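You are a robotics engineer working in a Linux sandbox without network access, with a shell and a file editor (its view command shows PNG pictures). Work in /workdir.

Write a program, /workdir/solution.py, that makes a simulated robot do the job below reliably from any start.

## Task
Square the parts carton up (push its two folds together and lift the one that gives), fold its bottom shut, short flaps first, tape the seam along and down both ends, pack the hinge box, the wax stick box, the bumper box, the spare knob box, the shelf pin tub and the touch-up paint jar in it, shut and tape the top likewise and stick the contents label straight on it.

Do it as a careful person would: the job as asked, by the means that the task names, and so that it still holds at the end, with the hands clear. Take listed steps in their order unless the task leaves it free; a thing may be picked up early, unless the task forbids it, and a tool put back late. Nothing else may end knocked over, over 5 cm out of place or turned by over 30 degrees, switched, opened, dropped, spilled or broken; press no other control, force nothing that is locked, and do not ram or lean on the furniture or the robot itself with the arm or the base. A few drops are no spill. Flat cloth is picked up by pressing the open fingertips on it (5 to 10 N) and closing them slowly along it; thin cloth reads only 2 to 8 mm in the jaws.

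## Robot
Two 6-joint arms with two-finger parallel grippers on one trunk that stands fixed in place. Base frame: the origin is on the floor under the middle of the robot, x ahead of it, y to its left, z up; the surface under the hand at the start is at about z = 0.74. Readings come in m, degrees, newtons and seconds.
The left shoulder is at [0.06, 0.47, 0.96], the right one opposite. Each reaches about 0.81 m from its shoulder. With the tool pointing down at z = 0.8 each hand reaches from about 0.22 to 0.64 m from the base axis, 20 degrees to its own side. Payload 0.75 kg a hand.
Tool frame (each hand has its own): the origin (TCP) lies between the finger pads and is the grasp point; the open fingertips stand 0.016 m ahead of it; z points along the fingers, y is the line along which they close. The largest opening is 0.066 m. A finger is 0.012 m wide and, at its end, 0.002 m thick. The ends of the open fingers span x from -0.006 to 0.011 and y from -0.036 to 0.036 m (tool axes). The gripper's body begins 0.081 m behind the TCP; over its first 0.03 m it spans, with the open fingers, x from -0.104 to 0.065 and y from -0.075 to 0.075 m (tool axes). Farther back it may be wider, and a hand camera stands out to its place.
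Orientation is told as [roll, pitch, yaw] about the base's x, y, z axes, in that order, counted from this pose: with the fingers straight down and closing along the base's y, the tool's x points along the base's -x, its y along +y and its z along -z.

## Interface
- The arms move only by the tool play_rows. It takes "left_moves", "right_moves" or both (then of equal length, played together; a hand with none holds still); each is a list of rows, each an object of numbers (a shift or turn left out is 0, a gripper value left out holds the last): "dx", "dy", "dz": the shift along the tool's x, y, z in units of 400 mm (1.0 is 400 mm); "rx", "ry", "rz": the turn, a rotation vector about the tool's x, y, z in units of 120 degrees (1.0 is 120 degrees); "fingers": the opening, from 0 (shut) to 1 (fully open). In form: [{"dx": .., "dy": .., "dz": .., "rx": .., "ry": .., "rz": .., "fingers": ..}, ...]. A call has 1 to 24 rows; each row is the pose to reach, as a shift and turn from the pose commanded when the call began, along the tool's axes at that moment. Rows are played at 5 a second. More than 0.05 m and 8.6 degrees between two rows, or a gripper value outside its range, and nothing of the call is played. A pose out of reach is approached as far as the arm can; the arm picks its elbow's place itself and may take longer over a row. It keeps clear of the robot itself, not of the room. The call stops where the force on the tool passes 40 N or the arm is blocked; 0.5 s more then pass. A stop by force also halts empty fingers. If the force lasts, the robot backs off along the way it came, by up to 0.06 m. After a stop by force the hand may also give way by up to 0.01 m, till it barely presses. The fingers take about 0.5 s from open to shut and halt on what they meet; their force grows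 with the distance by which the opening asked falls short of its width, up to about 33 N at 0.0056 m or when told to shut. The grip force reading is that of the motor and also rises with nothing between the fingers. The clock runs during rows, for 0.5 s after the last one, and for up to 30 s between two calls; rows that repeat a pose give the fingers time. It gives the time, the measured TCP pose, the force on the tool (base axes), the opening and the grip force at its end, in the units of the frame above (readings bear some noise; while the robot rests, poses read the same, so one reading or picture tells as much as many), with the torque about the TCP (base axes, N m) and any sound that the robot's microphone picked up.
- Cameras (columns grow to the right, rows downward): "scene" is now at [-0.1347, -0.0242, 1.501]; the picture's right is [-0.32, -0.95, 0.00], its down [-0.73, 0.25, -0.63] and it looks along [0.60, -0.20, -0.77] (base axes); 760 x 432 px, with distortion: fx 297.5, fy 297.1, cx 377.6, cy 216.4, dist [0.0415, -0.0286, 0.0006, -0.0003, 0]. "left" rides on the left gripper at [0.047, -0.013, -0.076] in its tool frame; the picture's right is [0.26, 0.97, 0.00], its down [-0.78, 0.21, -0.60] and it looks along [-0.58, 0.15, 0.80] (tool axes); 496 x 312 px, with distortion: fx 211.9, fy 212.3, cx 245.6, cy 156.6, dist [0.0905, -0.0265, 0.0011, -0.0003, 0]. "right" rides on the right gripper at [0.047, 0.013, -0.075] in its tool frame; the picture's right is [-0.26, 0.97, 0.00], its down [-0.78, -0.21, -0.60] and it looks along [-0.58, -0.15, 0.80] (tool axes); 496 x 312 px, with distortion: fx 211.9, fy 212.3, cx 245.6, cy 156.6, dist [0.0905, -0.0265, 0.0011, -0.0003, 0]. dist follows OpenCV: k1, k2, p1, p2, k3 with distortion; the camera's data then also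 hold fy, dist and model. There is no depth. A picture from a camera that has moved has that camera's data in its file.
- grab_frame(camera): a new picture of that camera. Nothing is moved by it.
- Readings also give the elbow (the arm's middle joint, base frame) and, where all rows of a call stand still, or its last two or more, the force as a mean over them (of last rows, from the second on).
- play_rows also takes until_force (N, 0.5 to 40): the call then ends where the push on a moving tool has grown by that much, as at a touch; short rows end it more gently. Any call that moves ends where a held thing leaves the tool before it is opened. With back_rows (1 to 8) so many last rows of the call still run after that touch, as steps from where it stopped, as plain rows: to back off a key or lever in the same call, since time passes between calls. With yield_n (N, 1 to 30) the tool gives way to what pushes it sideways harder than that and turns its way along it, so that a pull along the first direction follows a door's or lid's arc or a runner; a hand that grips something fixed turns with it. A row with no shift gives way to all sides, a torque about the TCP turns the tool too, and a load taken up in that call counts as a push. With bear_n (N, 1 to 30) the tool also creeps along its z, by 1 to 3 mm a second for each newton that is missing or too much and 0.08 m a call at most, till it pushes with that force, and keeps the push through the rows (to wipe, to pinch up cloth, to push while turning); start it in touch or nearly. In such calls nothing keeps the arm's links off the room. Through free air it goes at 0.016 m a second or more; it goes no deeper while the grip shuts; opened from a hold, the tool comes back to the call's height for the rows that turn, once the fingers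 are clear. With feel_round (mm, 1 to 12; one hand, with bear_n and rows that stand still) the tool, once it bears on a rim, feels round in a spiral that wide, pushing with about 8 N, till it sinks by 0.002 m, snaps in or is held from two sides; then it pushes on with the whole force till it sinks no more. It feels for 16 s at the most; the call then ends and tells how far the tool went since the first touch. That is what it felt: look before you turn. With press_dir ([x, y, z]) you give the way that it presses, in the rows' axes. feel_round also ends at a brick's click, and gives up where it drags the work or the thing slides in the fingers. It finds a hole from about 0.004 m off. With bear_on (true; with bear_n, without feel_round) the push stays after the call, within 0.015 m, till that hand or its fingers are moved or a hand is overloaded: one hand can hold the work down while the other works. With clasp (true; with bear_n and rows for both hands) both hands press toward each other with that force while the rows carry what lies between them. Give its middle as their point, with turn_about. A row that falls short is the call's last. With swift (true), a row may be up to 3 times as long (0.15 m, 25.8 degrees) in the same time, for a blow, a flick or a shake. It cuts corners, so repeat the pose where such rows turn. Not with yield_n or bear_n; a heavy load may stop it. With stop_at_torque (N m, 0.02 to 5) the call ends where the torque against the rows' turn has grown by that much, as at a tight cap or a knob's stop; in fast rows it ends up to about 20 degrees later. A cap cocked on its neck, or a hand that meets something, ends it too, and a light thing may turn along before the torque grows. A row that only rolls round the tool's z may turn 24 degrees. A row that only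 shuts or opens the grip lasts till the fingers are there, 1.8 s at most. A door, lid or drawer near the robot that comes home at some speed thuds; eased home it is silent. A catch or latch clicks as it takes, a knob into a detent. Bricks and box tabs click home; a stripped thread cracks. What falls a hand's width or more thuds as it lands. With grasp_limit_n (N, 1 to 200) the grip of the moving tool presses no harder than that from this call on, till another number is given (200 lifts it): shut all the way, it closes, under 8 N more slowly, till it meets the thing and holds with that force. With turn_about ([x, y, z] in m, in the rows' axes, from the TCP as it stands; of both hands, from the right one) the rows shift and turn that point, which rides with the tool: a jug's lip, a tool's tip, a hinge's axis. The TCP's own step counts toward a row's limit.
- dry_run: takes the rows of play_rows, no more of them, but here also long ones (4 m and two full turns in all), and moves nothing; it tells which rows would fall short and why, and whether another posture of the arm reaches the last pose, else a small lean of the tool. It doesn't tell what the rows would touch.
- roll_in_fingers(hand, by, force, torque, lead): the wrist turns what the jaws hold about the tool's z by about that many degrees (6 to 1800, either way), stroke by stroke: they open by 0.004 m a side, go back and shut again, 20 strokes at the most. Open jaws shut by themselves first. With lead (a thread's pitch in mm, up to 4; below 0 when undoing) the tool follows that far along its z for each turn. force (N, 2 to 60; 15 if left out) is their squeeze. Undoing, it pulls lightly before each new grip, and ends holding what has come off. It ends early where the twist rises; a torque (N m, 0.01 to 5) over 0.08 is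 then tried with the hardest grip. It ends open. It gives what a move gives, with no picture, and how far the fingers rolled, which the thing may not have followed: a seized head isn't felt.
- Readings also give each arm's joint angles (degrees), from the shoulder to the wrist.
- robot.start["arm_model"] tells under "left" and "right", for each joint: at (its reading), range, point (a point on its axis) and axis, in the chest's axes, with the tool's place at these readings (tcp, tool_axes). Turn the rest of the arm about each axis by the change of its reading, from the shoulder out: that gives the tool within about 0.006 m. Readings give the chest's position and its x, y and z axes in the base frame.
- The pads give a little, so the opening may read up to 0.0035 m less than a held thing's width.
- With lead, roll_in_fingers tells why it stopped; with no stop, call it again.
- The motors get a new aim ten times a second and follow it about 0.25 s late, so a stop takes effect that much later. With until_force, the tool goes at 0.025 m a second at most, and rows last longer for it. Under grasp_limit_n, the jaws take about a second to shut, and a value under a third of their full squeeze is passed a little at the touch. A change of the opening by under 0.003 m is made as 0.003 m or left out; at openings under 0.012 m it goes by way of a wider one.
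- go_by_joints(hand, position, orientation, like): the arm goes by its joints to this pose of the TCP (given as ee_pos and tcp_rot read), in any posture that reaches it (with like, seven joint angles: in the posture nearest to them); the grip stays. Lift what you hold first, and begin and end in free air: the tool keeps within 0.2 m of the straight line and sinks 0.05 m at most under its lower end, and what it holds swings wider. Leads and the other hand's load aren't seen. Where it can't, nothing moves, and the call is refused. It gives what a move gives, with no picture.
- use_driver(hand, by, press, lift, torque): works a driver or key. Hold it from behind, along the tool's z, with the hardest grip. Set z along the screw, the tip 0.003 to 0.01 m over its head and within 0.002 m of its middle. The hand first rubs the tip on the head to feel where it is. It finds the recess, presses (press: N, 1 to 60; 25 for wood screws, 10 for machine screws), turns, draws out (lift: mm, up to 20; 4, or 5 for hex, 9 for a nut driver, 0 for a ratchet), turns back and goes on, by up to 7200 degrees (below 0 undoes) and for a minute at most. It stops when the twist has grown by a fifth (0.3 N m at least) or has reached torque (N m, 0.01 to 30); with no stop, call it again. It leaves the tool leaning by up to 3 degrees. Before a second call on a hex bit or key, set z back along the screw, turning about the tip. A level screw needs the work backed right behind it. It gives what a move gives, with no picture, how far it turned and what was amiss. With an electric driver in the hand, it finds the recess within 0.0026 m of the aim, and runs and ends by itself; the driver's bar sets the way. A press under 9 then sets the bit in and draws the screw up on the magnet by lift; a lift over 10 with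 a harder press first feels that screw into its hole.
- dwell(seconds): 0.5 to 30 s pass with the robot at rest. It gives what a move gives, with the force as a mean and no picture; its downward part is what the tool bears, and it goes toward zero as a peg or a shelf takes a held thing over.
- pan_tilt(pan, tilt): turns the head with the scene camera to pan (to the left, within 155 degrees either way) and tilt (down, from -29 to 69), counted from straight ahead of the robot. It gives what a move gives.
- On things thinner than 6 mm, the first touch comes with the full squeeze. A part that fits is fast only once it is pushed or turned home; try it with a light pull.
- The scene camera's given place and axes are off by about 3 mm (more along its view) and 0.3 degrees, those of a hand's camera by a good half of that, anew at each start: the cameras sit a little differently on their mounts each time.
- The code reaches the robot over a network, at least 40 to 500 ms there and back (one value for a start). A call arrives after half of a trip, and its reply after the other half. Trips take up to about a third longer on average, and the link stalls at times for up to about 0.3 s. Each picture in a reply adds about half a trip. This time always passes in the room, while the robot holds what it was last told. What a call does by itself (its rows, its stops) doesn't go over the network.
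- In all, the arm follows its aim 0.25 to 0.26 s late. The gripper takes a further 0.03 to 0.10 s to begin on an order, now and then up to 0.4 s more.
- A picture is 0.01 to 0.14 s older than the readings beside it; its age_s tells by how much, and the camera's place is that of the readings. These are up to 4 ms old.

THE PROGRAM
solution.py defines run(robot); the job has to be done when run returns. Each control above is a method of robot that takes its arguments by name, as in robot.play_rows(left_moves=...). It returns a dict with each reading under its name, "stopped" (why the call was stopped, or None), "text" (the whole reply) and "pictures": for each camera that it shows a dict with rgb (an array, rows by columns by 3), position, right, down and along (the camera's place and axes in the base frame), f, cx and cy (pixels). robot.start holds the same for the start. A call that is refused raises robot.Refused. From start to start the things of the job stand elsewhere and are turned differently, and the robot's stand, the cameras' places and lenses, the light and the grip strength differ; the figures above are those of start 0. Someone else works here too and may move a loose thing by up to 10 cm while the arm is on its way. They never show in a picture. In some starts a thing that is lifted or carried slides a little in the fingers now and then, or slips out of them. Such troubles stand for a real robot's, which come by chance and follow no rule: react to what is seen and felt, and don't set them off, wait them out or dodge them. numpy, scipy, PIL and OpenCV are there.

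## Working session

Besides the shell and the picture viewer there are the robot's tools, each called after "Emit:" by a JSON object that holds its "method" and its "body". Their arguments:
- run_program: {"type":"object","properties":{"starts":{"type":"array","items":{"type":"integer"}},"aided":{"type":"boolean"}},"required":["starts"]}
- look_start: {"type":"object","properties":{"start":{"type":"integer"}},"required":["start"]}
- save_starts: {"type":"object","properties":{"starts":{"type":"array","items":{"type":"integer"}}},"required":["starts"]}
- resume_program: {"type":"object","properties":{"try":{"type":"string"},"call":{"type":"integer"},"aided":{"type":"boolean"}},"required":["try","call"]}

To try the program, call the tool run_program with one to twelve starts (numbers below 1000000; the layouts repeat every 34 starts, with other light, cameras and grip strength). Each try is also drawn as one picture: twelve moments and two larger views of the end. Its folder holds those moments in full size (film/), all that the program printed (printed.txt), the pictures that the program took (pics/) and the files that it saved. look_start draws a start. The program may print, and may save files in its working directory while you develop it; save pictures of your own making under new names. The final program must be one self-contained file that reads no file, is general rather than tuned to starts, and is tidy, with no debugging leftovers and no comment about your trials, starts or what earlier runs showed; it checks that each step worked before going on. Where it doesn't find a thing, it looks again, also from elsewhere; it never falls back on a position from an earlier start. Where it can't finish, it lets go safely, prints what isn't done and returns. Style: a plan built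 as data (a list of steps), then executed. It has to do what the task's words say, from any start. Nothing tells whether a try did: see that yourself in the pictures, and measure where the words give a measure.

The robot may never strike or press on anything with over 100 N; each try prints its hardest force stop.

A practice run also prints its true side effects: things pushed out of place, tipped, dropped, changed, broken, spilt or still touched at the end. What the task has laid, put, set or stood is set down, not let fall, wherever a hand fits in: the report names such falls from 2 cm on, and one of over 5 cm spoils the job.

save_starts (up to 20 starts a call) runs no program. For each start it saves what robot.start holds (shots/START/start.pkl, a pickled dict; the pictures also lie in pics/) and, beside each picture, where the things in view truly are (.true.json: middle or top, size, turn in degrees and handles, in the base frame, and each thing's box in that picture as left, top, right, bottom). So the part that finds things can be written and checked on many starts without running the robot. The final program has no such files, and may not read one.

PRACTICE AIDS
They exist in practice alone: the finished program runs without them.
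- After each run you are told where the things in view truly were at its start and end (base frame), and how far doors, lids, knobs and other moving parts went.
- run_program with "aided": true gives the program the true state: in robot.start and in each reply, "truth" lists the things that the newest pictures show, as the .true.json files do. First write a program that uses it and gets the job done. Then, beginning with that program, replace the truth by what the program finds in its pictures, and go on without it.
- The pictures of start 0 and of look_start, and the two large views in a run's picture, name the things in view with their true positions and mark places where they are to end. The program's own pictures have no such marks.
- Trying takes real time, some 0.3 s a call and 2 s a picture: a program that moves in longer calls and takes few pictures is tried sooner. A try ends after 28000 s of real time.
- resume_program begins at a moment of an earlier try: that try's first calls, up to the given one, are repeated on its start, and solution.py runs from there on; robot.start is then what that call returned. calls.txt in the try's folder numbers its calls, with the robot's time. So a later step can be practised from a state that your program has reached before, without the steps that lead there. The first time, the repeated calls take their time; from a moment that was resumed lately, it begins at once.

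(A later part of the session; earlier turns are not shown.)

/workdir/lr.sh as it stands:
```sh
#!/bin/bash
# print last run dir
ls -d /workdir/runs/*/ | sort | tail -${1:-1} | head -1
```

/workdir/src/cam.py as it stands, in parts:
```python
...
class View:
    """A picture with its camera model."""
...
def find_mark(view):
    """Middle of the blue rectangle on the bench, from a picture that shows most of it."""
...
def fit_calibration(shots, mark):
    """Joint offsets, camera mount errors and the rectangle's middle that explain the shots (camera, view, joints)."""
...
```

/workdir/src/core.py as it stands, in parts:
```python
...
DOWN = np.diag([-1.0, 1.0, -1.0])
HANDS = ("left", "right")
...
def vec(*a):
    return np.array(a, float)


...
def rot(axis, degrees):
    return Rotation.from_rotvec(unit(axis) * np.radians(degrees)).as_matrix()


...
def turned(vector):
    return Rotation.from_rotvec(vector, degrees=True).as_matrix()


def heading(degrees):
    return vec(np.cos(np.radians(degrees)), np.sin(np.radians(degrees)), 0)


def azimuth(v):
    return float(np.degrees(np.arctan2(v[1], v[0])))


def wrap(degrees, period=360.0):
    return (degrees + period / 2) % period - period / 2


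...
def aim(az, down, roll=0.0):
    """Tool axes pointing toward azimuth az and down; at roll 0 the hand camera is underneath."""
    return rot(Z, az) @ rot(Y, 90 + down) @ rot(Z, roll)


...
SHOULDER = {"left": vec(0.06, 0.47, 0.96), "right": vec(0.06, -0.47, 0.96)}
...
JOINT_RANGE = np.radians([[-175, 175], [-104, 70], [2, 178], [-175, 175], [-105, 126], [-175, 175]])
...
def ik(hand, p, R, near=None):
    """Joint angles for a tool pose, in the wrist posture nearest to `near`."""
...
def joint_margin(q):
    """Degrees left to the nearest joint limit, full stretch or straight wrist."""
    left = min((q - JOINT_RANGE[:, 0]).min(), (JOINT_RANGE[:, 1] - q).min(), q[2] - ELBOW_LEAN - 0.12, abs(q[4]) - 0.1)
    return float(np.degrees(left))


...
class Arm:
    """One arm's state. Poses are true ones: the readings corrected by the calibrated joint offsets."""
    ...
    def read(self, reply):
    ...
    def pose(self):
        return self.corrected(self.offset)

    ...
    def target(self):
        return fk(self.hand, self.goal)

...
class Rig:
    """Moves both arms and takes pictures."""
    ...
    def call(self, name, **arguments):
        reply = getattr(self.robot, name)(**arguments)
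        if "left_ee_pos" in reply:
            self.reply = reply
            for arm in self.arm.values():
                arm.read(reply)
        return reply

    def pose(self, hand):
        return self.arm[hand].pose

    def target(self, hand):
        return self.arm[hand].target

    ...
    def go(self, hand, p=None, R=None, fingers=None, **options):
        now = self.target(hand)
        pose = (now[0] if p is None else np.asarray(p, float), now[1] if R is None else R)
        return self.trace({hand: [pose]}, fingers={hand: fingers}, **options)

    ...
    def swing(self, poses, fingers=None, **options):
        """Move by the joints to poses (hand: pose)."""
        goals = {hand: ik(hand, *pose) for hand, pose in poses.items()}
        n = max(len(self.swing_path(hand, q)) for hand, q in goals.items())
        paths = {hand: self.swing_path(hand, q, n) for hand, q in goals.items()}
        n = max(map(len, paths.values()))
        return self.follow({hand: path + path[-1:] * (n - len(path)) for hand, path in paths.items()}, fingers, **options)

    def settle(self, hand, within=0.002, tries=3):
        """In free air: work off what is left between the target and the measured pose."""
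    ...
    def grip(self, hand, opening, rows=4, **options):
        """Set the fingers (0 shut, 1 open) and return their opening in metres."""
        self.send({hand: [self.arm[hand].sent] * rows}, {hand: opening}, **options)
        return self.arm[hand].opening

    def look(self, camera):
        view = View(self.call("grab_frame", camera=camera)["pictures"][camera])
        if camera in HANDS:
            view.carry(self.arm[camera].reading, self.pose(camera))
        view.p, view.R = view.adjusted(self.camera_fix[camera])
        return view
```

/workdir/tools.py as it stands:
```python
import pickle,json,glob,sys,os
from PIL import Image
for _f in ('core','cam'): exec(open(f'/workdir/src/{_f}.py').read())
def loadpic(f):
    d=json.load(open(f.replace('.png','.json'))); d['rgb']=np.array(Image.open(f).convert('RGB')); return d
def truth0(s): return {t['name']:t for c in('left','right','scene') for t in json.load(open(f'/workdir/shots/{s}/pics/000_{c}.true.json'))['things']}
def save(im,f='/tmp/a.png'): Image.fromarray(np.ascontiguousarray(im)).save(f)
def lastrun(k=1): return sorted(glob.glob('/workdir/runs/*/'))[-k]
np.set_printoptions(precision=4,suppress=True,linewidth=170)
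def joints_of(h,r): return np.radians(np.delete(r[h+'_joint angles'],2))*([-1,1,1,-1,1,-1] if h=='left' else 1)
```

```bash
cd /workdir; mkdir -p cache; cat > src/calib.py <<'E'


REST = {"left": (vec(0.30, 0.42, 1.05), DOWN), "right": (vec(0.26, -0.66, 1.10), DOWN)}
CALIBRATION_POSES = {
    "left": [((0.51, 0.0, 0.95), (-40, 50, 80)), ((0.28, -0.09, 0.95), (-50, 60, 90)), ((0.32, 0.09, 0.95), (-180, 70, -90)),
             ((0.29, -0.12, 0.95), (-10, 20, 110)), ((0.36, -0.05, 0.98), (-130, 20, -110)),
             ((0.33, -0.03, 0.97), (-80, 40, -110)), ((0.28, -0.11, 0.96), (-100, 70, -110))],
    "right": [((0.27, -0.59, 0.96), (130, 70, 40)), ((0.49, -0.56, 0.96), (90, 40, 30)), ((0.28, -0.26, 0.96), (170, 80, 110)),
              ((0.29, -0.57, 1.03), (60, 40, 110)), ((0.29, -0.44, 1.0), (-50, 40, -100)),
              ((0.51, -0.16, 0.96), (-20, 90, 60)), ((0.46, -0.28, 0.97), (110, 40, -120))]}


def calibrate(rig):
    """Find the joint offsets and camera mounts from views of the rectangle; returns its middle."""
    rig.swing(REST, {"left": 1, "right": 1})
    rig.call("pan_tilt", pan=-20, tilt=52)
    shots = [("scene", rig.look("scene"), None)]
    mark = find_mark(shots[0][1])
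    for hand in HANDS:
        for p, angles in CALIBRATION_POSES[hand]:
            rig.swing({hand: (vec(*p), aim(*angles))})
            rig.call("dwell", seconds=0.5)
            shots.append((hand, rig.look(hand), rig.arm[hand].q))
        rig.swing({hand: REST[hand]})
    return fit_calibration(shots, mark)


def use_calibration(rig, fit):
    rig.camera_fix = fit["fix"]
    for hand, arm in rig.arm.items():
        arm.goal = arm.goal + fit["offset"][hand] - arm.offset
        arm.offset = fit["offset"][hand]
E
cat > src/dev.py <<'E'
import builtins, pickle, os, json, glob, time
np.set_printoptions(precision=4, suppress=True, linewidth=170)
_log = open('log.txt', 'w')
def print(*a, **k): builtins.print(*a, **k, file=_log, flush=True)
TRUTH = {}
_call = Rig.call
def _dev_call(self, name, **kw):
    self.n = getattr(self, 'n', 0) + 1
    r = _call(self, name, **kw)
    self.fresh = {t['name'].replace('parts carton ', ''): t for t in r.get('truth', []) or []}
    TRUTH.update(self.fresh)
    if 'left_ee_pos' in r:
        odd = [l for l in r["text"].split("\n") if not l.startswith(("time_s", "left_", "right_", "chest", "head", "left joints", "right joints", "truth", "stops so far"))]
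        if odd: print("   >>", self.n, [o[:150] for o in odd])
    return r
Rig.call = _dev_call
def carton(g, tag=''):
    T = g.fresh; s = f'#{g.n} {tag} '
    if 'parts carton' in T: t = T['parts carton']; s += f"C{t['centre']} y{t['yaw']:.0f} t{t['tilt']} "
    if 'inside' in T: s += f"in{T['inside']['top']} y{T['inside']['yaw']:.0f} "
    for n, t in sorted(T.items(), key=lambda a: a[0].split()[1:]):
        if 'now' in t: s += ''.join(w[0] for w in n.split()[:2]) + f"={t['now']:.0f} "
    print(s)
def show(g, h, tag=''):
    a = g.arm[h]
    print(f"#{g.n} {tag} {h[0]} p{a.pose[0].round(3)} e{((a.pose[0] - a.target[0]) * 1000).round(0)} dq{np.degrees(a.q - a.goal).round(1)} F{a.force.round(0)} o{a.opening}")
def start_id(robot):
    return int(os.getcwd().split('start')[-1].split('_')[0]) if 'start' in os.getcwd() else int(os.environ.get('START', 0))
def dev_rig(robot):
    g = Rig(robot); g.n = 0
    g.fresh = {t['name'].replace('parts carton ', ''): t for t in robot.start.get('truth', [])}; TRUTH.update(g.fresh)
    f = f'/workdir/cache/cal{start_id(robot)}.pkl'
    if os.path.exists(f): fit = pickle.load(open(f, 'rb'))
    else:
        fit = calibrate(g); pickle.dump(fit, open(f, 'wb')); print({k: v for k, v in fit.items() if k != 'offset'}, {h: np.degrees(v).round(2) for h, v in fit['offset'].items()})
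    use_calibration(g, fit); g.mark = fit['mark']
    return g
def keep(g, **extra):
    """state for resume_program"""
    st = {h: (a.sent, a.goal, a.trim, a.load) for h, a in g.arm.items()}
    pickle.dump((st, extra, g.n), open(f"/workdir/cache/st{start_id(None)}_{g.reply['time_s']:.1f}.pkl", 'wb')); print('KEEP call', g.n, 'time', g.reply['time_s'], list(extra))
def resumed(robot):
    g = dev_rig(robot); f = f"/workdir/cache/st{start_id(None)}_{robot.start['time_s']:.1f}.pkl"
    if not os.path.exists(f): print('no kept state', f); return g, {}
    st, extra, g.n = pickle.load(open(f, 'rb'))
    for h, a in g.arm.items(): a.sent, a.goal, a.trim, a.load = st[h]
    return g, extra
E
cat > hdr.py <<'E'
for _f in ('core','cam','calib','dev'): exec(compile(open(f'/workdir/src/{_f}.py').read(),_f,'exec'))
E
cat > mock.py <<'E'
"""kinematic dry check of solution.py: python3 mock.py [start]"""
import sys,pickle,json,os,runpy,copy,glob
exec(open('/workdir/src/core.py').read())
class Mock:
    class Refused(Exception): pass
    def __init__(s,n):
        s.start=pickle.load(open(f'/workdir/shots/{n}/start.pkl','rb'))
        s.start['truth']=[t for c in('scene','left','right') for t in json.load(open(f'/workdir/shots/{n}/pics/000_{c}.true.json'))['things']]
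        s.start['truth'].append({'name': 'red tape gun', 'centre': [0.494, -0.681, 0.769], 'yaw': 10.0, 'tilt': 0,'handles': [[0.405, -0.714, 0.769]]})
        s.r=dict(s.start); A={h:Arm(h,s.r) for h in HANDS}; s.P={h:A[h].reading for h in A}; s.Q={h:A[h].angles for h in A}; s.n=0
    def play_rows(s,**k):
        s.n+=1
        for h in SHOULDER:
            p0,R0=s.P[h]
            for row in k.get(h+'_moves',[]):
                p=p0+R0@vec(*[row.get(a,0) for a in('dx','dy','dz')])*.4;R=R0@turned(vec(*[row.get(a,0) for a in('rx','ry','rz')])*120)
                q=ik(h,p,R,s.Q[h])
                if (q<JOINT_RANGE[:,0]).any() or (q>JOINT_RANGE[:,1]).any() or np.abs(q-s.Q[h]).max()>0.6: print('MOCK: bad row call',s.n,h,p,np.degrees(q).round())
                s.P[h]=p,R;s.Q[h]=q
            q=np.degrees(s.Q[h]); 
            if h=='left': q[[0,3,5]]*=-1
            s.r[h+'_ee_pos']=s.P[h][0];s.r[h+'_tcp_rot']=Rotation.from_matrix(s.P[h][1]@DOWN.T).as_euler('xyz',degrees=True);s.r[h+'_joint angles']=np.insert(q,2,0)
        s.r['text']='time_s';s.r['time_s']=-1.0; return dict(s.r)
    def __getattr__(s,n):
        def f(**k): s.n+=1; return dict(s.r)
        return f
os.makedirs('/tmp/mock',exist_ok=True);os.chdir('/tmp/mock');n=int(sys.argv[1]) if len(sys.argv)>1 else 0;os.environ['START']=str(n)
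runpy.run_path('/workdir/solution.py')['run'](Mock(n));print('mock ok')
E
cat hdr.py - > solution.py <<'E'
def run(robot):
    g=dev_rig(robot); h='left'; g.look('scene')
    spots=[(0.40,0.22),(0.36,0.31),(0.45,0.31),(0.40,0.405),(0.36,0.5),(0.45,0.5)]
    names=['hinge box','bumper box','touch-up paint jar','wax stick box','spare knob box','shelf pin tub']
    for n,s in zip(names,spots):
        t=TRUTH[n]; c=np.array(t['centre']); c[2]=max(c[2],0.759)
        az=azimuth(c-SHOULDER[h]); yaw=az+wrap(t['yaw']-az,180) if 'box' in n else az
        for tilt in range(0,50,5):
            R=rot(np.cross(heading(az),Z),tilt)@rot(Z,yaw)@DOWN
            try:
                if min(joint_margin(ik(h,c+d*Z,R)) for d in (0,0.08))>8: break
            except Trouble: pass
        g.swing({h:(c+0.08*Z,R)},{h:1}); g.settle(h); g.go(h,c,step=0.015); show(g,h,n); g.settle(h); show(g,h)
        print(g.grip(h,0), TRUTH[n]['centre']); g.go(h,c+0.08*Z); show(g,h); print(TRUTH[n]['centre'],TRUTH[n]['tilt'])
        R2=rot(Z,-yaw if 'box' in n else -az)@R; p=vec(*s,c[2])
        g.swing({h:(p+0.08*Z,R2)}); g.settle(h); g.go(h,p,step=0.015); show(g,h); g.grip(h,1); g.go(h,p+0.08*Z); print(TRUTH[n]['centre'])
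    g.swing({h:(vec(0.35,0.1,1.0),DOWN),'right':(vec(0.35,-0.45,1.0),DOWN)}); g.look('scene'); g.call('dwell',seconds=0.5); keep(g)
E
python3 - <<'E'
exec(open('tools.py').read())
L,S=pickle.load(open(f'runs/008_start0/log.pkl','rb'))
shots=[(h,View(p),None if h=='scene' else joints_of(h,r)) for h,p,r in L]
pickle.dump(fit_calibration(shots,find_mark(shots[0][1])),open('cache/cal0.pkl','wb'))
E
python3 mock.py
```

```text
mock ok
```

Emit:
{"method": "run_program", "body": {"starts": [0], "aided": true}}

```text
start 0: the program ran to its end; ended at 153 s after 85 calls; force stops 2, the hardest at 46 N; side effects: none; picture: runs/009_start0/film.png
truly, at the start (base frame, m): hinge box middle [0.308, 0.049, 0.76], turned 97.0 degrees; parts carton inside top [0.425, -0.26, 0.828], turned -90.0 degrees; wax stick box middle [0.345, -0.045, 0.751], turned -89.0 degrees; bumper box middle [0.424, 0.112, 0.75], turned 159.0 degrees; spare knob box middle [0.42, -0.045, 0.76], turned -89.0 degrees; shelf pin tub middle [0.502, 0.003, 0.757], turned 146.0 degrees; touch-up paint jar middle [0.414, 0.019, 0.761], turned -159.0 degrees; contents label middle [0.59, 0.005, 0.815], turned -90.0 degrees; parts carton front bottom flap middle [0.376, -0.26, 0.742], turned to 0.0 degrees (shut 90.0, open 0.0); parts carton left bottom flap middle [0.38, -0.225, 0.749], turned to 0.0 degrees (shut 90.0, open 0.0); parts carton back bottom flap middle [0.376, -0.43, 0.752], turned to 0.0 degrees (shut 90.0, open 0.0); parts carton left wall middle [0.47, -0.225, 0.749], turned to 2.0 degrees (shut 90.0, open 0.0); parts carton back wall middle [0.47, -0.43, 0.752], turned to 178.0 degrees (shut 90.0, open 0.0); parts carton left top flap middle [0.56, -0.225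, 0.749], turned to 0.0 degrees (shut 90.0, open 0.0); parts carton front top flap middle [0.564, -0.26, 0.742], turned to 0.0 degrees (shut 90.0, open 0.0); parts carton back top flap middle [0.564, -0.43, 0.752], turned to 0.0 degrees (shut 90.0, open 0.0)
truly, at the end (base frame, m): hinge box middle [0.359, 0.058, 0.76], turned 95.0 degrees; parts carton inside top [0.425, -0.26, 0.828], turned -90.0 degrees; wax stick box middle [0.393, 0.407, 0.751], turned 1.0 degrees; bumper box middle [0.358, 0.311, 0.75], turned -179.0 degrees; spare knob box middle [0.355, 0.499, 0.76], turned 0.0 degrees; shelf pin tub middle [0.456, 0.499, 0.757], turned -165.0 degrees; touch-up paint jar middle [0.446, 0.31, 0.761], turned -106.0 degrees; contents label middle [0.59, 0.005, 0.815], turned -90.0 degrees; parts carton back bottom flap middle [0.376, -0.43, 0.752], turned to 0.0 degrees (shut 90.0, open 0.0); parts carton back wall middle [0.47, -0.43, 0.752], turned to 178.0 degrees (shut 90.0, open 0.0); green light lead middle [0.396, 0.22, 0.743]; green plug middle [0.506, 0.172, 0.747], turned -90.0 degrees; parts carton front bottom flap middle [0.376, -0.26, 0.742], turned to 0.0 degrees (shut 90.0, open 0.0); parts carton back top flap middle [0.564, -0.43, 0.752], turned to 0.0 degrees (shut 90.0, open 0.0); parts carton left bottom flap middle [0.38, -0.225, 0.749], turned to 0.0 degrees (shut 90.0, open 0.0); green plug middle [0.506, 0.268, 0.747], turned -90.0 degrees
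truly, parts that move: parts carton front bottom flap turns from 90 (shut) to 0 (open) degrees: 0 at the start, 0 to 0 on the way, 0 at the end; parts carton left bottom flap turns from 90 (shut) to 0 (open) degrees: 0 at the start, 0 to 0 on the way, 0 at the end; parts carton back bottom flap turns from 90 (shut) to 0 (open) degrees: 0 at the start, 0 to 0 on the way, 0 at the end; parts carton left wall turns from 90 (shut) to 0 (open) degrees: 2 at the start, 2 to 2 on the way, 2 at the end; parts carton back wall turns from 90 (shut) to 0 (open) degrees: 178 at the start, 178 to 178 on the way, 178 at the end; parts carton left top flap turns from 90 (shut) to 0 (open) degrees: 0 at the start, 0 to 0 on the way, 0 at the end; parts carton front top flap turns from 90 (shut) to 0 (open) degrees: 0 at the start, 0 to 0 on the way, 0 at the end; parts carton back top flap turns from 90 (shut) to 0 (open) degrees: 0 at the start, 0 to 0 on the way, 0 at the end
```

```bash
cd /workdir; R=$(./lr.sh); cat $R/log.txt; tail -2 $R/calls.txt
```

```text
#5 hinge box l p[0.315 0.041 0.794] e[ 7. -8. 34.] dq[ 0.1 -3.9 -0.1  0.4  0.9 -0.7] F[-11.  19.  28.] o0.0651
   >> 6 ['stopped in row 2 (left hand): the force on the tool passed its limit at 46 N (the readings are from after the stop); the commanded pose is now the mea']
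#6  l p[0.315 0.04  0.794] e[0. 0. 0.] dq[0. 0. 0. 0. 0. 0.] F[-1. -1. -0.] o0.0659
0.0 [0.36, 0.056, 0.76]
#8  l p[0.307 0.05  0.84 ] e[-1.  1.  0.] dq[-0.  -0.  -0.1  0.   0.4  0.1] F[ 3. -5. -1.] o0.0
[0.36, 0.056, 0.76] 0
#11  l p[0.397 0.221 0.765] e[-3.  1.  5.] dq[-0.1 -1.2  0.9 -0.2  0.2 -0.1] F[-6.  4. -1.] o0.0
[0.36, 0.056, 0.76]
#18 bumper box l p[0.422 0.113 0.756] e[-2.  1. -3.] dq[-0.1  0.   0.7  0.1 -0.5 -0.1] F[-0.  1. -1.] o0.0659
#19  l p[0.425 0.11  0.76 ] e[ 1. -2.  1.] dq[-0.1  0.  -0.3  0.   0.1 -0. ] F[-0.  1.  1.] o0.0659
0.0381 [0.423, 0.111, 0.75]
#21  l p[0.425 0.112 0.834] e[ 1. -0. -5.] dq[ 0.   0.8 -0.6  0.3  0.1  0.1] F[ 6. -6. -1.] o0.0381
[0.424, 0.112, 0.825] 1
#25  l p[0.359 0.31  0.76 ] e[-1. -0.  1.] dq[ 0.  -0.4  0.3 -0.4 -0.2  0.5] F[-1. -1. -0.] o0.0381
[0.358, 0.311, 0.75]
#32 touch-up paint jar l p[0.413 0.018 0.76 ] e[-1. -1. -1.] dq[-0.1  0.4 -0.5  0.1  0.5 -0. ] F[-9. 11. -0.] o0.0659
#32  l p[0.413 0.018 0.76 ] e[-1. -1. -1.] dq[-0.1  0.4 -0.5  0.1  0.5 -0. ] F[-9. 11. -0.] o0.0659
0.0377 [0.411, 0.016, 0.761]
#34  l p[0.413 0.019 0.831] e[ -1.   0. -10.] dq[-0.   1.2 -0.5 -0.   0.2 -0. ] F[ 10. -15.  -1.] o0.0377
[0.41, 0.017, 0.832] 1
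#38  l p[0.447 0.308 0.761] e[-3. -2.  0.] dq[-0.2 -0.3  0.4 -0.5  0.1  0.6] F[-6.  2. -1.] o0.0377
[0.446, 0.31, 0.761]
#44 wax stick box l p[ 0.344 -0.045  0.757] e[-1.  0. -2.] dq[-0.1 -0.1  0.6 -0.  -0.7 -0. ] F[ 6. -9.  2.] o0.0659
#47  l p[ 0.345 -0.046  0.758] e[ 0. -1. -1.] dq[ 0.   0.2 -0.2 -0.1 -0.2 -0.1] F[-1.  1.  1.] o0.0659
0.0311 [0.341, -0.046, 0.751]
#49  l p[ 0.346 -0.044  0.835] e[ 1.  1. -4.] dq[ 0.1  0.6 -0.4  0.1  0.2 -0.1] F[-4.  9. -3.] o0.0311
[0.34, -0.044, 0.828] 1
#53  l p[0.398 0.404 0.758] e[-2. -1. -1.] dq[ 0.   0.1  0.  -0.8  0.3  0.8] F[-3.  1. -1.] o0.0311
[0.393, 0.407, 0.751]
#59 spare knob box l p[ 0.42  -0.045  0.765] e[0. 0. 5.] dq[ 0.  -0.5  0.2 -0.1  0.3  0. ] F[-6.  9.  2.] o0.0659
#62  l p[ 0.42  -0.045  0.761] e[ 0. -0.  1.] dq[-0.  -0.3  0.6  0.1 -0.6 -0.4] F[-1.  1.  2.] o0.0659
0.0425 [0.416, -0.045, 0.76]
#64  l p[ 0.419 -0.043  0.825] e[ -1.   2. -15.] dq[ 0.1  1.4 -0.2 -0.1  0.1 -0. ] F[ 11. -17.  -3.] o0.0425
[0.414, -0.043, 0.825] 1
#68  l p[0.36  0.496 0.761] e[ 0. -4.  1.] dq[-0.4 -0.3  0.3 -0.7 -0.7  0.9] F[-1. -1. 10.] o0.0422
[0.355, 0.499, 0.76]
#74 shelf pin tub l p[ 0.496 -0.009  0.78 ] e[ -6. -12.  21.] dq[-1.  -1.9  0.  -0.3  0.5 -1. ] F[-24.  15.  11.] o0.0651
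   >> 75 ['stopped in row 3 (left hand): the force on the tool passed its limit at 40 N (the readings are from after the stop); the commanded pose is now the mea']
#75  l p[ 0.495 -0.011  0.778] e[-0.  0.  0.] dq[0. 0. 0. 0. 0. 0.] F[-6.  5.  1.] o0.0659
0.0407 [0.491, -0.009, 0.758]
#77  l p[0.505 0.005 0.839] e[3. 2. 0.] dq[ 0.4  0.1 -0.2 -0.1 -0.   0.6] F[ 15. -15.  -3.] o0.0407
[0.5, 0.006, 0.819] 0
#80  l p[0.462 0.496 0.779] e[12. -4. 20.] dq[-0.4 -2.7 -0.4 -3.   0.5  2.8] F[-13.  -2.  22.] o0.0407
[0.456, 0.499, 0.757]
KEEP call 85 time 152.6 []
84 151.5 s grab_frame
85 152.6 s dwell
```

```bash
cd /workdir && ls && wc -l src/*.py && cat hdr.py && cat solution.py
```

```text
ana1.py
ana2.py
ana3.py
ana4.py
cache
hdr.py
lr.sh
mock.py
mont.py
pics
runs
shots
solution.py
src
start0
tools.py
   32 src/calib.py
  165 src/cam.py
  349 src/core.py
   47 src/dev.py
  593 total
for _f in ('core','cam','calib','dev'): exec(compile(open(f'/workdir/src/{_f}.py').read(),_f,'exec'))
for _f in ('core','cam','calib','dev'): exec(compile(open(f'/workdir/src/{_f}.py').read(),_f,'exec'))
def run(robot):
    g=dev_rig(robot); h='left'; g.look('scene')
    spots=[(0.40,0.22),(0.36,0.31),(0.45,0.31),(0.40,0.405),(0.36,0.5),(0.45,0.5)]
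    names=['hinge box','bumper box','touch-up paint jar','wax stick box','spare knob box','shelf pin tub']
    for n,s in zip(names,spots):
        t=TRUTH[n]; c=np.array(t['centre']); c[2]=max(c[2],0.759)
        az=azimuth(c-SHOULDER[h]); yaw=az+wrap(t['yaw']-az,180) if 'box' in n else az
        for tilt in range(0,50,5):
            R=rot(np.cross(heading(az),Z),tilt)@rot(Z,yaw)@DOWN
            try:
                if min(joint_margin(ik(h,c+d*Z,R)) for d in (0,0.08))>8: break
            except Trouble: pass
        g.swing({h:(c+0.08*Z,R)},{h:1}); g.settle(h); g.go(h,c,step=0.015); show(g,h,n); g.settle(h); show(g,h)
        print(g.grip(h,0), TRUTH[n]['centre']); g.go(h,c+0.08*Z); show(g,h); print(TRUTH[n]['centre'],TRUTH[n]['tilt'])
        R2=rot(Z,-yaw if 'box' in n else -az)@R; p=vec(*s,c[2])
        g.swing({h:(p+0.08*Z,R2)}); g.settle(h); g.go(h,p,step=0.015); show(g,h); g.grip(h,1); g.go(h,p+0.08*Z); print(TRUTH[n]['centre'])
    g.swing({h:(vec(0.35,0.1,1.0),DOWN),'right':(vec(0.35,-0.45,1.0),DOWN)}); g.look('scene'); g.call('dwell',seconds=0.5); keep(g)
```

```bash
cd /workdir && cat src/core.py
```

```text
import cv2
import numpy as np
from scipy import ndimage
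from scipy.optimize import least_squares, minimize
from scipy.spatial.transform import Rotation

# ---------------------------------------------------------------- geometry

X, Y, Z = np.eye(3)
TABLE = 0.74
DOWN = np.diag([-1.0, 1.0, -1.0])
HANDS = ("left", "right")


class Trouble(Exception):
    """A step could not be done."""


class OutOfReach(Trouble):
    """The arm cannot take that pose."""


def vec(*a):
    return np.array(a, float)


def unit(v):
    return np.asarray(v, float) / np.linalg.norm(v)


def rot(axis, degrees):
    return Rotation.from_rotvec(unit(axis) * np.radians(degrees)).as_matrix()


def turn_of(R):
    """Rotation vector of R, in degrees."""
    return Rotation.from_matrix(R).as_rotvec(degrees=True)


def turned(vector):
    return Rotation.from_rotvec(vector, degrees=True).as_matrix()


def heading(degrees):
    return vec(np.cos(np.radians(degrees)), np.sin(np.radians(degrees)), 0)


def azimuth(v):
    return float(np.degrees(np.arctan2(v[1], v[0])))


def wrap(degrees, period=360.0):
    return (degrees + period / 2) % period - period / 2


def frame(z, y):
    """Tool axes with the fingers along z, closing along y."""
    z = unit(z)
    y = unit(y - np.dot(y, z) * z)
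    return np.column_stack([np.cross(y, z), y, z])


def aim(az, down, roll=0.0):
    """Tool axes pointing toward azimuth az and down; at roll 0 the hand camera is underneath."""
    return rot(Z, az) @ rot(Y, 90 + down) @ rot(Z, roll)


def between(a, b, k):
    return a[0] + (b[0] - a[0]) * k, a[1] @ turned(turn_of(a[1].T @ b[1]) * k)


def steps_needed(a, b, step, turn):
    far = max(np.linalg.norm(b[0] - a[0]) / step, np.linalg.norm(turn_of(a[1].T @ b[1])) / turn)
    return max(1, int(np.ceil(far - 1e-6)))


# ---------------------------------------------------------------- arm kinematics

SHOULDER = {"left": vec(0.06, 0.47, 0.96), "right": vec(0.06, -0.47, 0.96)}
ELBOW = vec(0.0595, 0.0, 0.3)
UPPER_ARM, ELBOW_LEAN = np.linalg.norm(ELBOW), np.arctan2(ELBOW[0], ELBOW[2])
FOREARM, WRIST_TO_TCP = 0.3, 0.1997
JOINT_RANGE = np.radians([[-175, 175], [-104, 70], [2, 178], [-175, 175], [-105, 126], [-175, 175]])
JOINT_FRICTION = np.radians([0.17, 1.0, 0.5, 0.15, 0.23, 0.2])
JOINT_STIFFNESS = vec(170, 230, 200, 60, 110, 25)


def about_z(a):
    c, s = np.cos(a), np.sin(a)
    return np.array([[c, -s, 0], [s, c, 0], [0, 0, 1]])


def about_y(a):
    c, s = np.cos(a), np.sin(a)
    return np.array([[c, 0, s], [0, 1, 0], [-s, 0, c]])


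def chain(hand, q):
    """Point and axis of each joint, and the tool pose."""
    R0 = about_z(q[0])
    R1 = R0 @ about_y(q[1])
    R2 = R1 @ about_y(q[2])
    R3 = R2 @ about_z(q[3])
    R = R3 @ about_y(q[4]) @ about_z(q[5])
    shoulder = SHOULDER[hand]
    elbow = shoulder + R1 @ ELBOW
    wrist = elbow + FOREARM * R2[:, 2]
    points = np.array([shoulder, shoulder, elbow, wrist, wrist, wrist])
    axes = np.array([Z, R0[:, 1], R0[:, 1], R2[:, 2], R3[:, 1], R[:, 2]])
    return points, axes, (wrist + WRIST_TO_TCP * R[:, 2], R)


def fk(hand, q):
    return chain(hand, q)[2]


def ik(hand, p, R, near=None):
    """Joint angles for a tool pose, in the wrist posture nearest to `near`."""
    w = p - WRIST_TO_TCP * R[:, 2] - SHOULDER[hand]
    cosine = (w @ w - UPPER_ARM ** 2 - FOREARM ** 2) / (2 * UPPER_ARM * FOREARM)
    if abs(cosine) > 1:
        raise OutOfReach(f"the {hand} arm does not reach {np.round(p, 3)}")
    bend = np.arccos(cosine)
    q0 = np.arctan2(w[1], w[0])
    q1 = (np.arctan2(np.hypot(w[0], w[1]), w[2]) - ELBOW_LEAN
          - np.arctan2(FOREARM * np.sin(bend), UPPER_ARM + FOREARM * cosine))
    q2 = bend + ELBOW_LEAN
    W = (about_z(q0) @ about_y(q1 + q2)).T @ R
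    q3, q4, q5 = np.arctan2(W[1, 2], W[0, 2]), np.arccos(np.clip(W[2, 2], -1, 1)), np.arctan2(W[2, 1], -W[2, 0])
    q = vec(q0, q1, q2, q3, q4, q5)
    if near is None:
        return q
    flipped = vec(q0, q1, q2, q3 - np.copysign(np.pi, q3), -q4, q5 - np.copysign(np.pi, q5))
    return min((q, flipped), key=lambda s: np.abs(s - near).sum())


def joint_margin(q):
    """Degrees left to the nearest joint limit, full stretch or straight wrist."""
    left = min((q - JOINT_RANGE[:, 0]).min(), (JOINT_RANGE[:, 1] - q).min(), q[2] - ELBOW_LEAN - 0.12, abs(q[4]) - 0.1)
    return float(np.degrees(left))


def joint_torques(hand, q, force, at):
    points, axes, _ = chain(hand, q)
    return np.cross(axes, at - points) @ force


def sag(hand, q, load):
    """How far the soft joints give under the arm's own weight and a load (newtons, place in the tool frame)."""
    points, axes, (p, R) = chain(hand, q)
    own = (joint_torques(hand, q, -5.5 * Z, points[2]) * [0, 1, 0, 0, 0, 0]
           + joint_torques(hand, q, -6.9 * Z, (points[2] + points[3]) / 2) * [0, 1, 1, 0, 0, 0]
           + joint_torques(hand, q, -8.8 * Z, points[3] + 0.08 * R[:, 2]))
    give = np.radians(own * [0, 0.2, 0.17, 0, 0, 0] + [0, -0.72, -0.58, 0, 0, 0])
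    return give + joint_torques(hand, q, -load[0] * Z, p + R @ load[1]) / JOINT_STIFFNESS


# ---------------------------------------------------------------- motion

NO_LOAD = (0.0, np.zeros(3))


class Arm:
    """One arm's state. Poses are true ones: the readings corrected by the calibrated joint offsets."""

    def __init__(self, hand, reply):
        self.hand = hand
        self.offset = np.zeros(6)
        self.load = NO_LOAD
        self.read(reply)
        self.resync()

    def read(self, reply):
        hand = self.hand
        angles = np.radians(np.delete(reply[hand + "_joint angles"], 2))
        self.angles = angles * ([-1, 1, 1, -1, 1, -1] if hand == "left" else 1)
        self.reading = (np.array(reply[hand + "_ee_pos"], float),
                        Rotation.from_euler("xyz", reply[hand + "_tcp_rot"], degrees=True).as_matrix() @ DOWN)
        self.opening = reply[hand + "_opening"]
        self.force = np.array(reply[hand + "_contact_force"], float)

    def resync(self):
        """Take the measured pose as the commanded one, as the robot does after a stop."""
        self.sent = self.reading
        self.goal = self.q
        self.trim = np.zeros(6)

    def corrected(self, offset):
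        (p0, R0), (p1, R1) = fk(self.hand, self.angles), fk(self.hand, self.angles + offset)
        return self.reading[0] + p1 - p0, R1 @ R0.T @ self.reading[1]

    @property
    def pose(self):
        return self.corrected(self.offset)

    @property
    def q(self):
        rough = self.angles + self.offset
        try:
            fine = ik(self.hand, *self.pose, near=rough)
        except OutOfReach:
            return rough
        return fine if np.abs(fine - rough).max() < 0.006 else rough

    @property
    def target(self):
        return fk(self.hand, self.goal)

    def command(self, q, lead):
        """The pose to send so that the soft joints come to q; lead overcomes their friction."""
        c = q - self.offset - sag(self.hand, q, self.load) + self.trim + lead * JOINT_FRICTION
        c[2] = max(c[2], ELBOW_LEAN + 0.08)
        return fk(self.hand, np.clip(c, JOINT_RANGE[:, 0] + 0.01, JOINT_RANGE[:, 1] - 0.01))

    def commands(self, path, start):
        lead, out = np.zeros(6), []
        for before, q in zip([start] + path, path):
            lead = np.clip(lead + (q - before) / np.radians(0.12), -1, 1)
            out.append(self.command(q, lead))
        return out + [out[-1], self.command(path[-1], np.zeros(6))]

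    def joints_along(self, poses):
        path, q = [], self.goal
        for p, R in poses:
            before, q = q, ik(self.hand, p, R, near=q)
            if np.abs(q - before).max() > 0.9 or np.any(q < JOINT_RANGE[:, 0]) or np.any(q > JOINT_RANGE[:, 1]):
                raise OutOfReach(f"the {self.hand} arm's joints cannot follow to {np.round(p, 3)}")
            path.append(q)
        return path


class Rig:
    """Moves both arms and takes pictures."""

    def __init__(self, robot):
        self.robot = robot
        self.arm = {hand: Arm(hand, robot.start) for hand in HANDS}
        self.reply = robot.start
        self.camera_fix = {name: np.zeros(6) for name in ("scene",) + HANDS}

    def call(self, name, **arguments):
        reply = getattr(self.robot, name)(**arguments)
        if "left_ee_pos" in reply:
            self.reply = reply
            for arm in self.arm.values():
                arm.read(reply)
        return reply

    def pose(self, hand):
        return self.arm[hand].pose

    def target(self, hand):
        return self.arm[hand].target

    def send(self, poses, fingers, **options):
        """Play commanded poses (hand: list); False if the robot stopped or fell short."""
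        rows = {hand: [] for hand in poses}
        for k in range(len(next(iter(poses.values())))):
            last = {hand: rows[hand][-1] if k else self.arm[hand].sent for hand in poses}
            n = max(steps_needed(last[hand], poses[hand][k], 0.048, 8.3) for hand in poses)
            for hand in poses:
                rows[hand] += [between(last[hand], poses[hand][k], (i + 1) / n) for i in range(n)]
        for first in range(0, len(next(iter(rows.values()))), 24):
            moves = {}
            for hand in rows:
                p0, R0 = self.arm[hand].sent
                moves[hand + "_moves"] = [
                    dict(zip(("dx", "dy", "dz", "rx", "ry", "rz"),
                             np.r_[R0.T @ (p - p0) / 0.4, turn_of(R0.T @ R) / 120].tolist()),
                         **({} if fingers.get(hand) is None else {"fingers": float(fingers[hand])}))
                    for p, R in rows[hand][first:first + 24]]
            reply = self.call("play_rows", **moves, **options)
            halted = bool(reply["stopped"]) or "now the measured one" in reply["text"]
            for hand in rows:
                if halted:
                    self.arm[hand].resync()
                else:
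                    self.arm[hand].sent = rows[hand][first:first + 24][-1]
            if halted:
                return False
        return True

    def follow(self, paths, fingers=None, start=None, **options):
        """Follow joint paths (hand: list of joint vectors) of equal length."""
        poses = {hand: self.arm[hand].commands(path, (start or {}).get(hand, self.arm[hand].goal))
                 for hand, path in paths.items()}
        for hand, path in paths.items():
            self.arm[hand].goal = path[-1]
        return self.send(poses, fingers or {}, **options)

    def trace(self, ways, step=0.03, turn=6.5, fingers=None, **options):
        """Move straight through waypoints (hand: list of poses), both hands in step."""
        dense = {hand: [] for hand in ways}
        for k in range(len(next(iter(ways.values())))):
            last = {hand: ways[hand][k - 1] if k else self.target(hand) for hand in ways}
            n = max(steps_needed(last[hand], ways[hand][k], step, turn) for hand in ways)
            for hand in ways:
                dense[hand] += [between(last[hand], ways[hand][k], (i + 1) / n) for i in range(n)]
        return self.follow({hand: self.arm[hand].joints_along(dense[hand]) for hand in ways}, fingers, **options)

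    def go(self, hand, p=None, R=None, fingers=None, **options):
        now = self.target(hand)
        pose = (now[0] if p is None else np.asarray(p, float), now[1] if R is None else R)
        return self.trace({hand: [pose]}, fingers={hand: fingers}, **options)

    def shift(self, hand, by, **options):
        return self.go(hand, self.target(hand)[0] + by, **options)

    def swing_path(self, hand, q, least=1):
        q0 = self.arm[hand].goal
        n = max(least, int(np.degrees(np.abs(q - q0).max()) / 9) + 1)
        while True:
            path = [q0 + (q - q0) * k / n for k in range(n + 1)]
            poses = [fk(hand, s) for s in path]
            if all(steps_needed(a, b, 0.036, 7.0) == 1 for a, b in zip(poses, poses[1:])):
                return path[1:]
            n += 1 + n // 8

    def swing(self, poses, fingers=None, **options):
        """Move by the joints to poses (hand: pose)."""
        goals = {hand: ik(hand, *pose) for hand, pose in poses.items()}
        n = max(len(self.swing_path(hand, q)) for hand, q in goals.items())
        paths = {hand: self.swing_path(hand, q, n) for hand, q in goals.items()}
        n = max(map(len, paths.values()))
        return self.follow({hand: path + path[-1:] * (n - len(path)) for hand, path in paths.items()}, fingers, **options)

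    def settle(self, hand, within=0.002, tries=3):
        """In free air: work off what is left between the target and the measured pose."""
        arm = self.arm[hand]
        for attempt in range(tries):
            (p, R), (p1, R1) = arm.pose, arm.target
            if np.linalg.norm(p1 - p) < within and np.linalg.norm(turn_of(R1 @ R.T)) < 0.7:
                break
            q = arm.q
            arm.trim = np.clip(arm.trim + (0.8 if attempt else 0.6) * (arm.goal - q), -0.05, 0.05)
            if not self.follow({hand: [arm.goal]}, start={hand: q}):
                break

    def grip(self, hand, opening, rows=4, **options):
        """Set the fingers (0 shut, 1 open) and return their opening in metres."""
        self.send({hand: [self.arm[hand].sent] * rows}, {hand: opening}, **options)
        return self.arm[hand].opening

    def look(self, camera):
        view = View(self.call("grab_frame", camera=camera)["pictures"][camera])
        if camera in HANDS:
            view.carry(self.arm[camera].reading, self.pose(camera))
        view.p, view.R = view.adjusted(self.camera_fix[camera])
        return view
```

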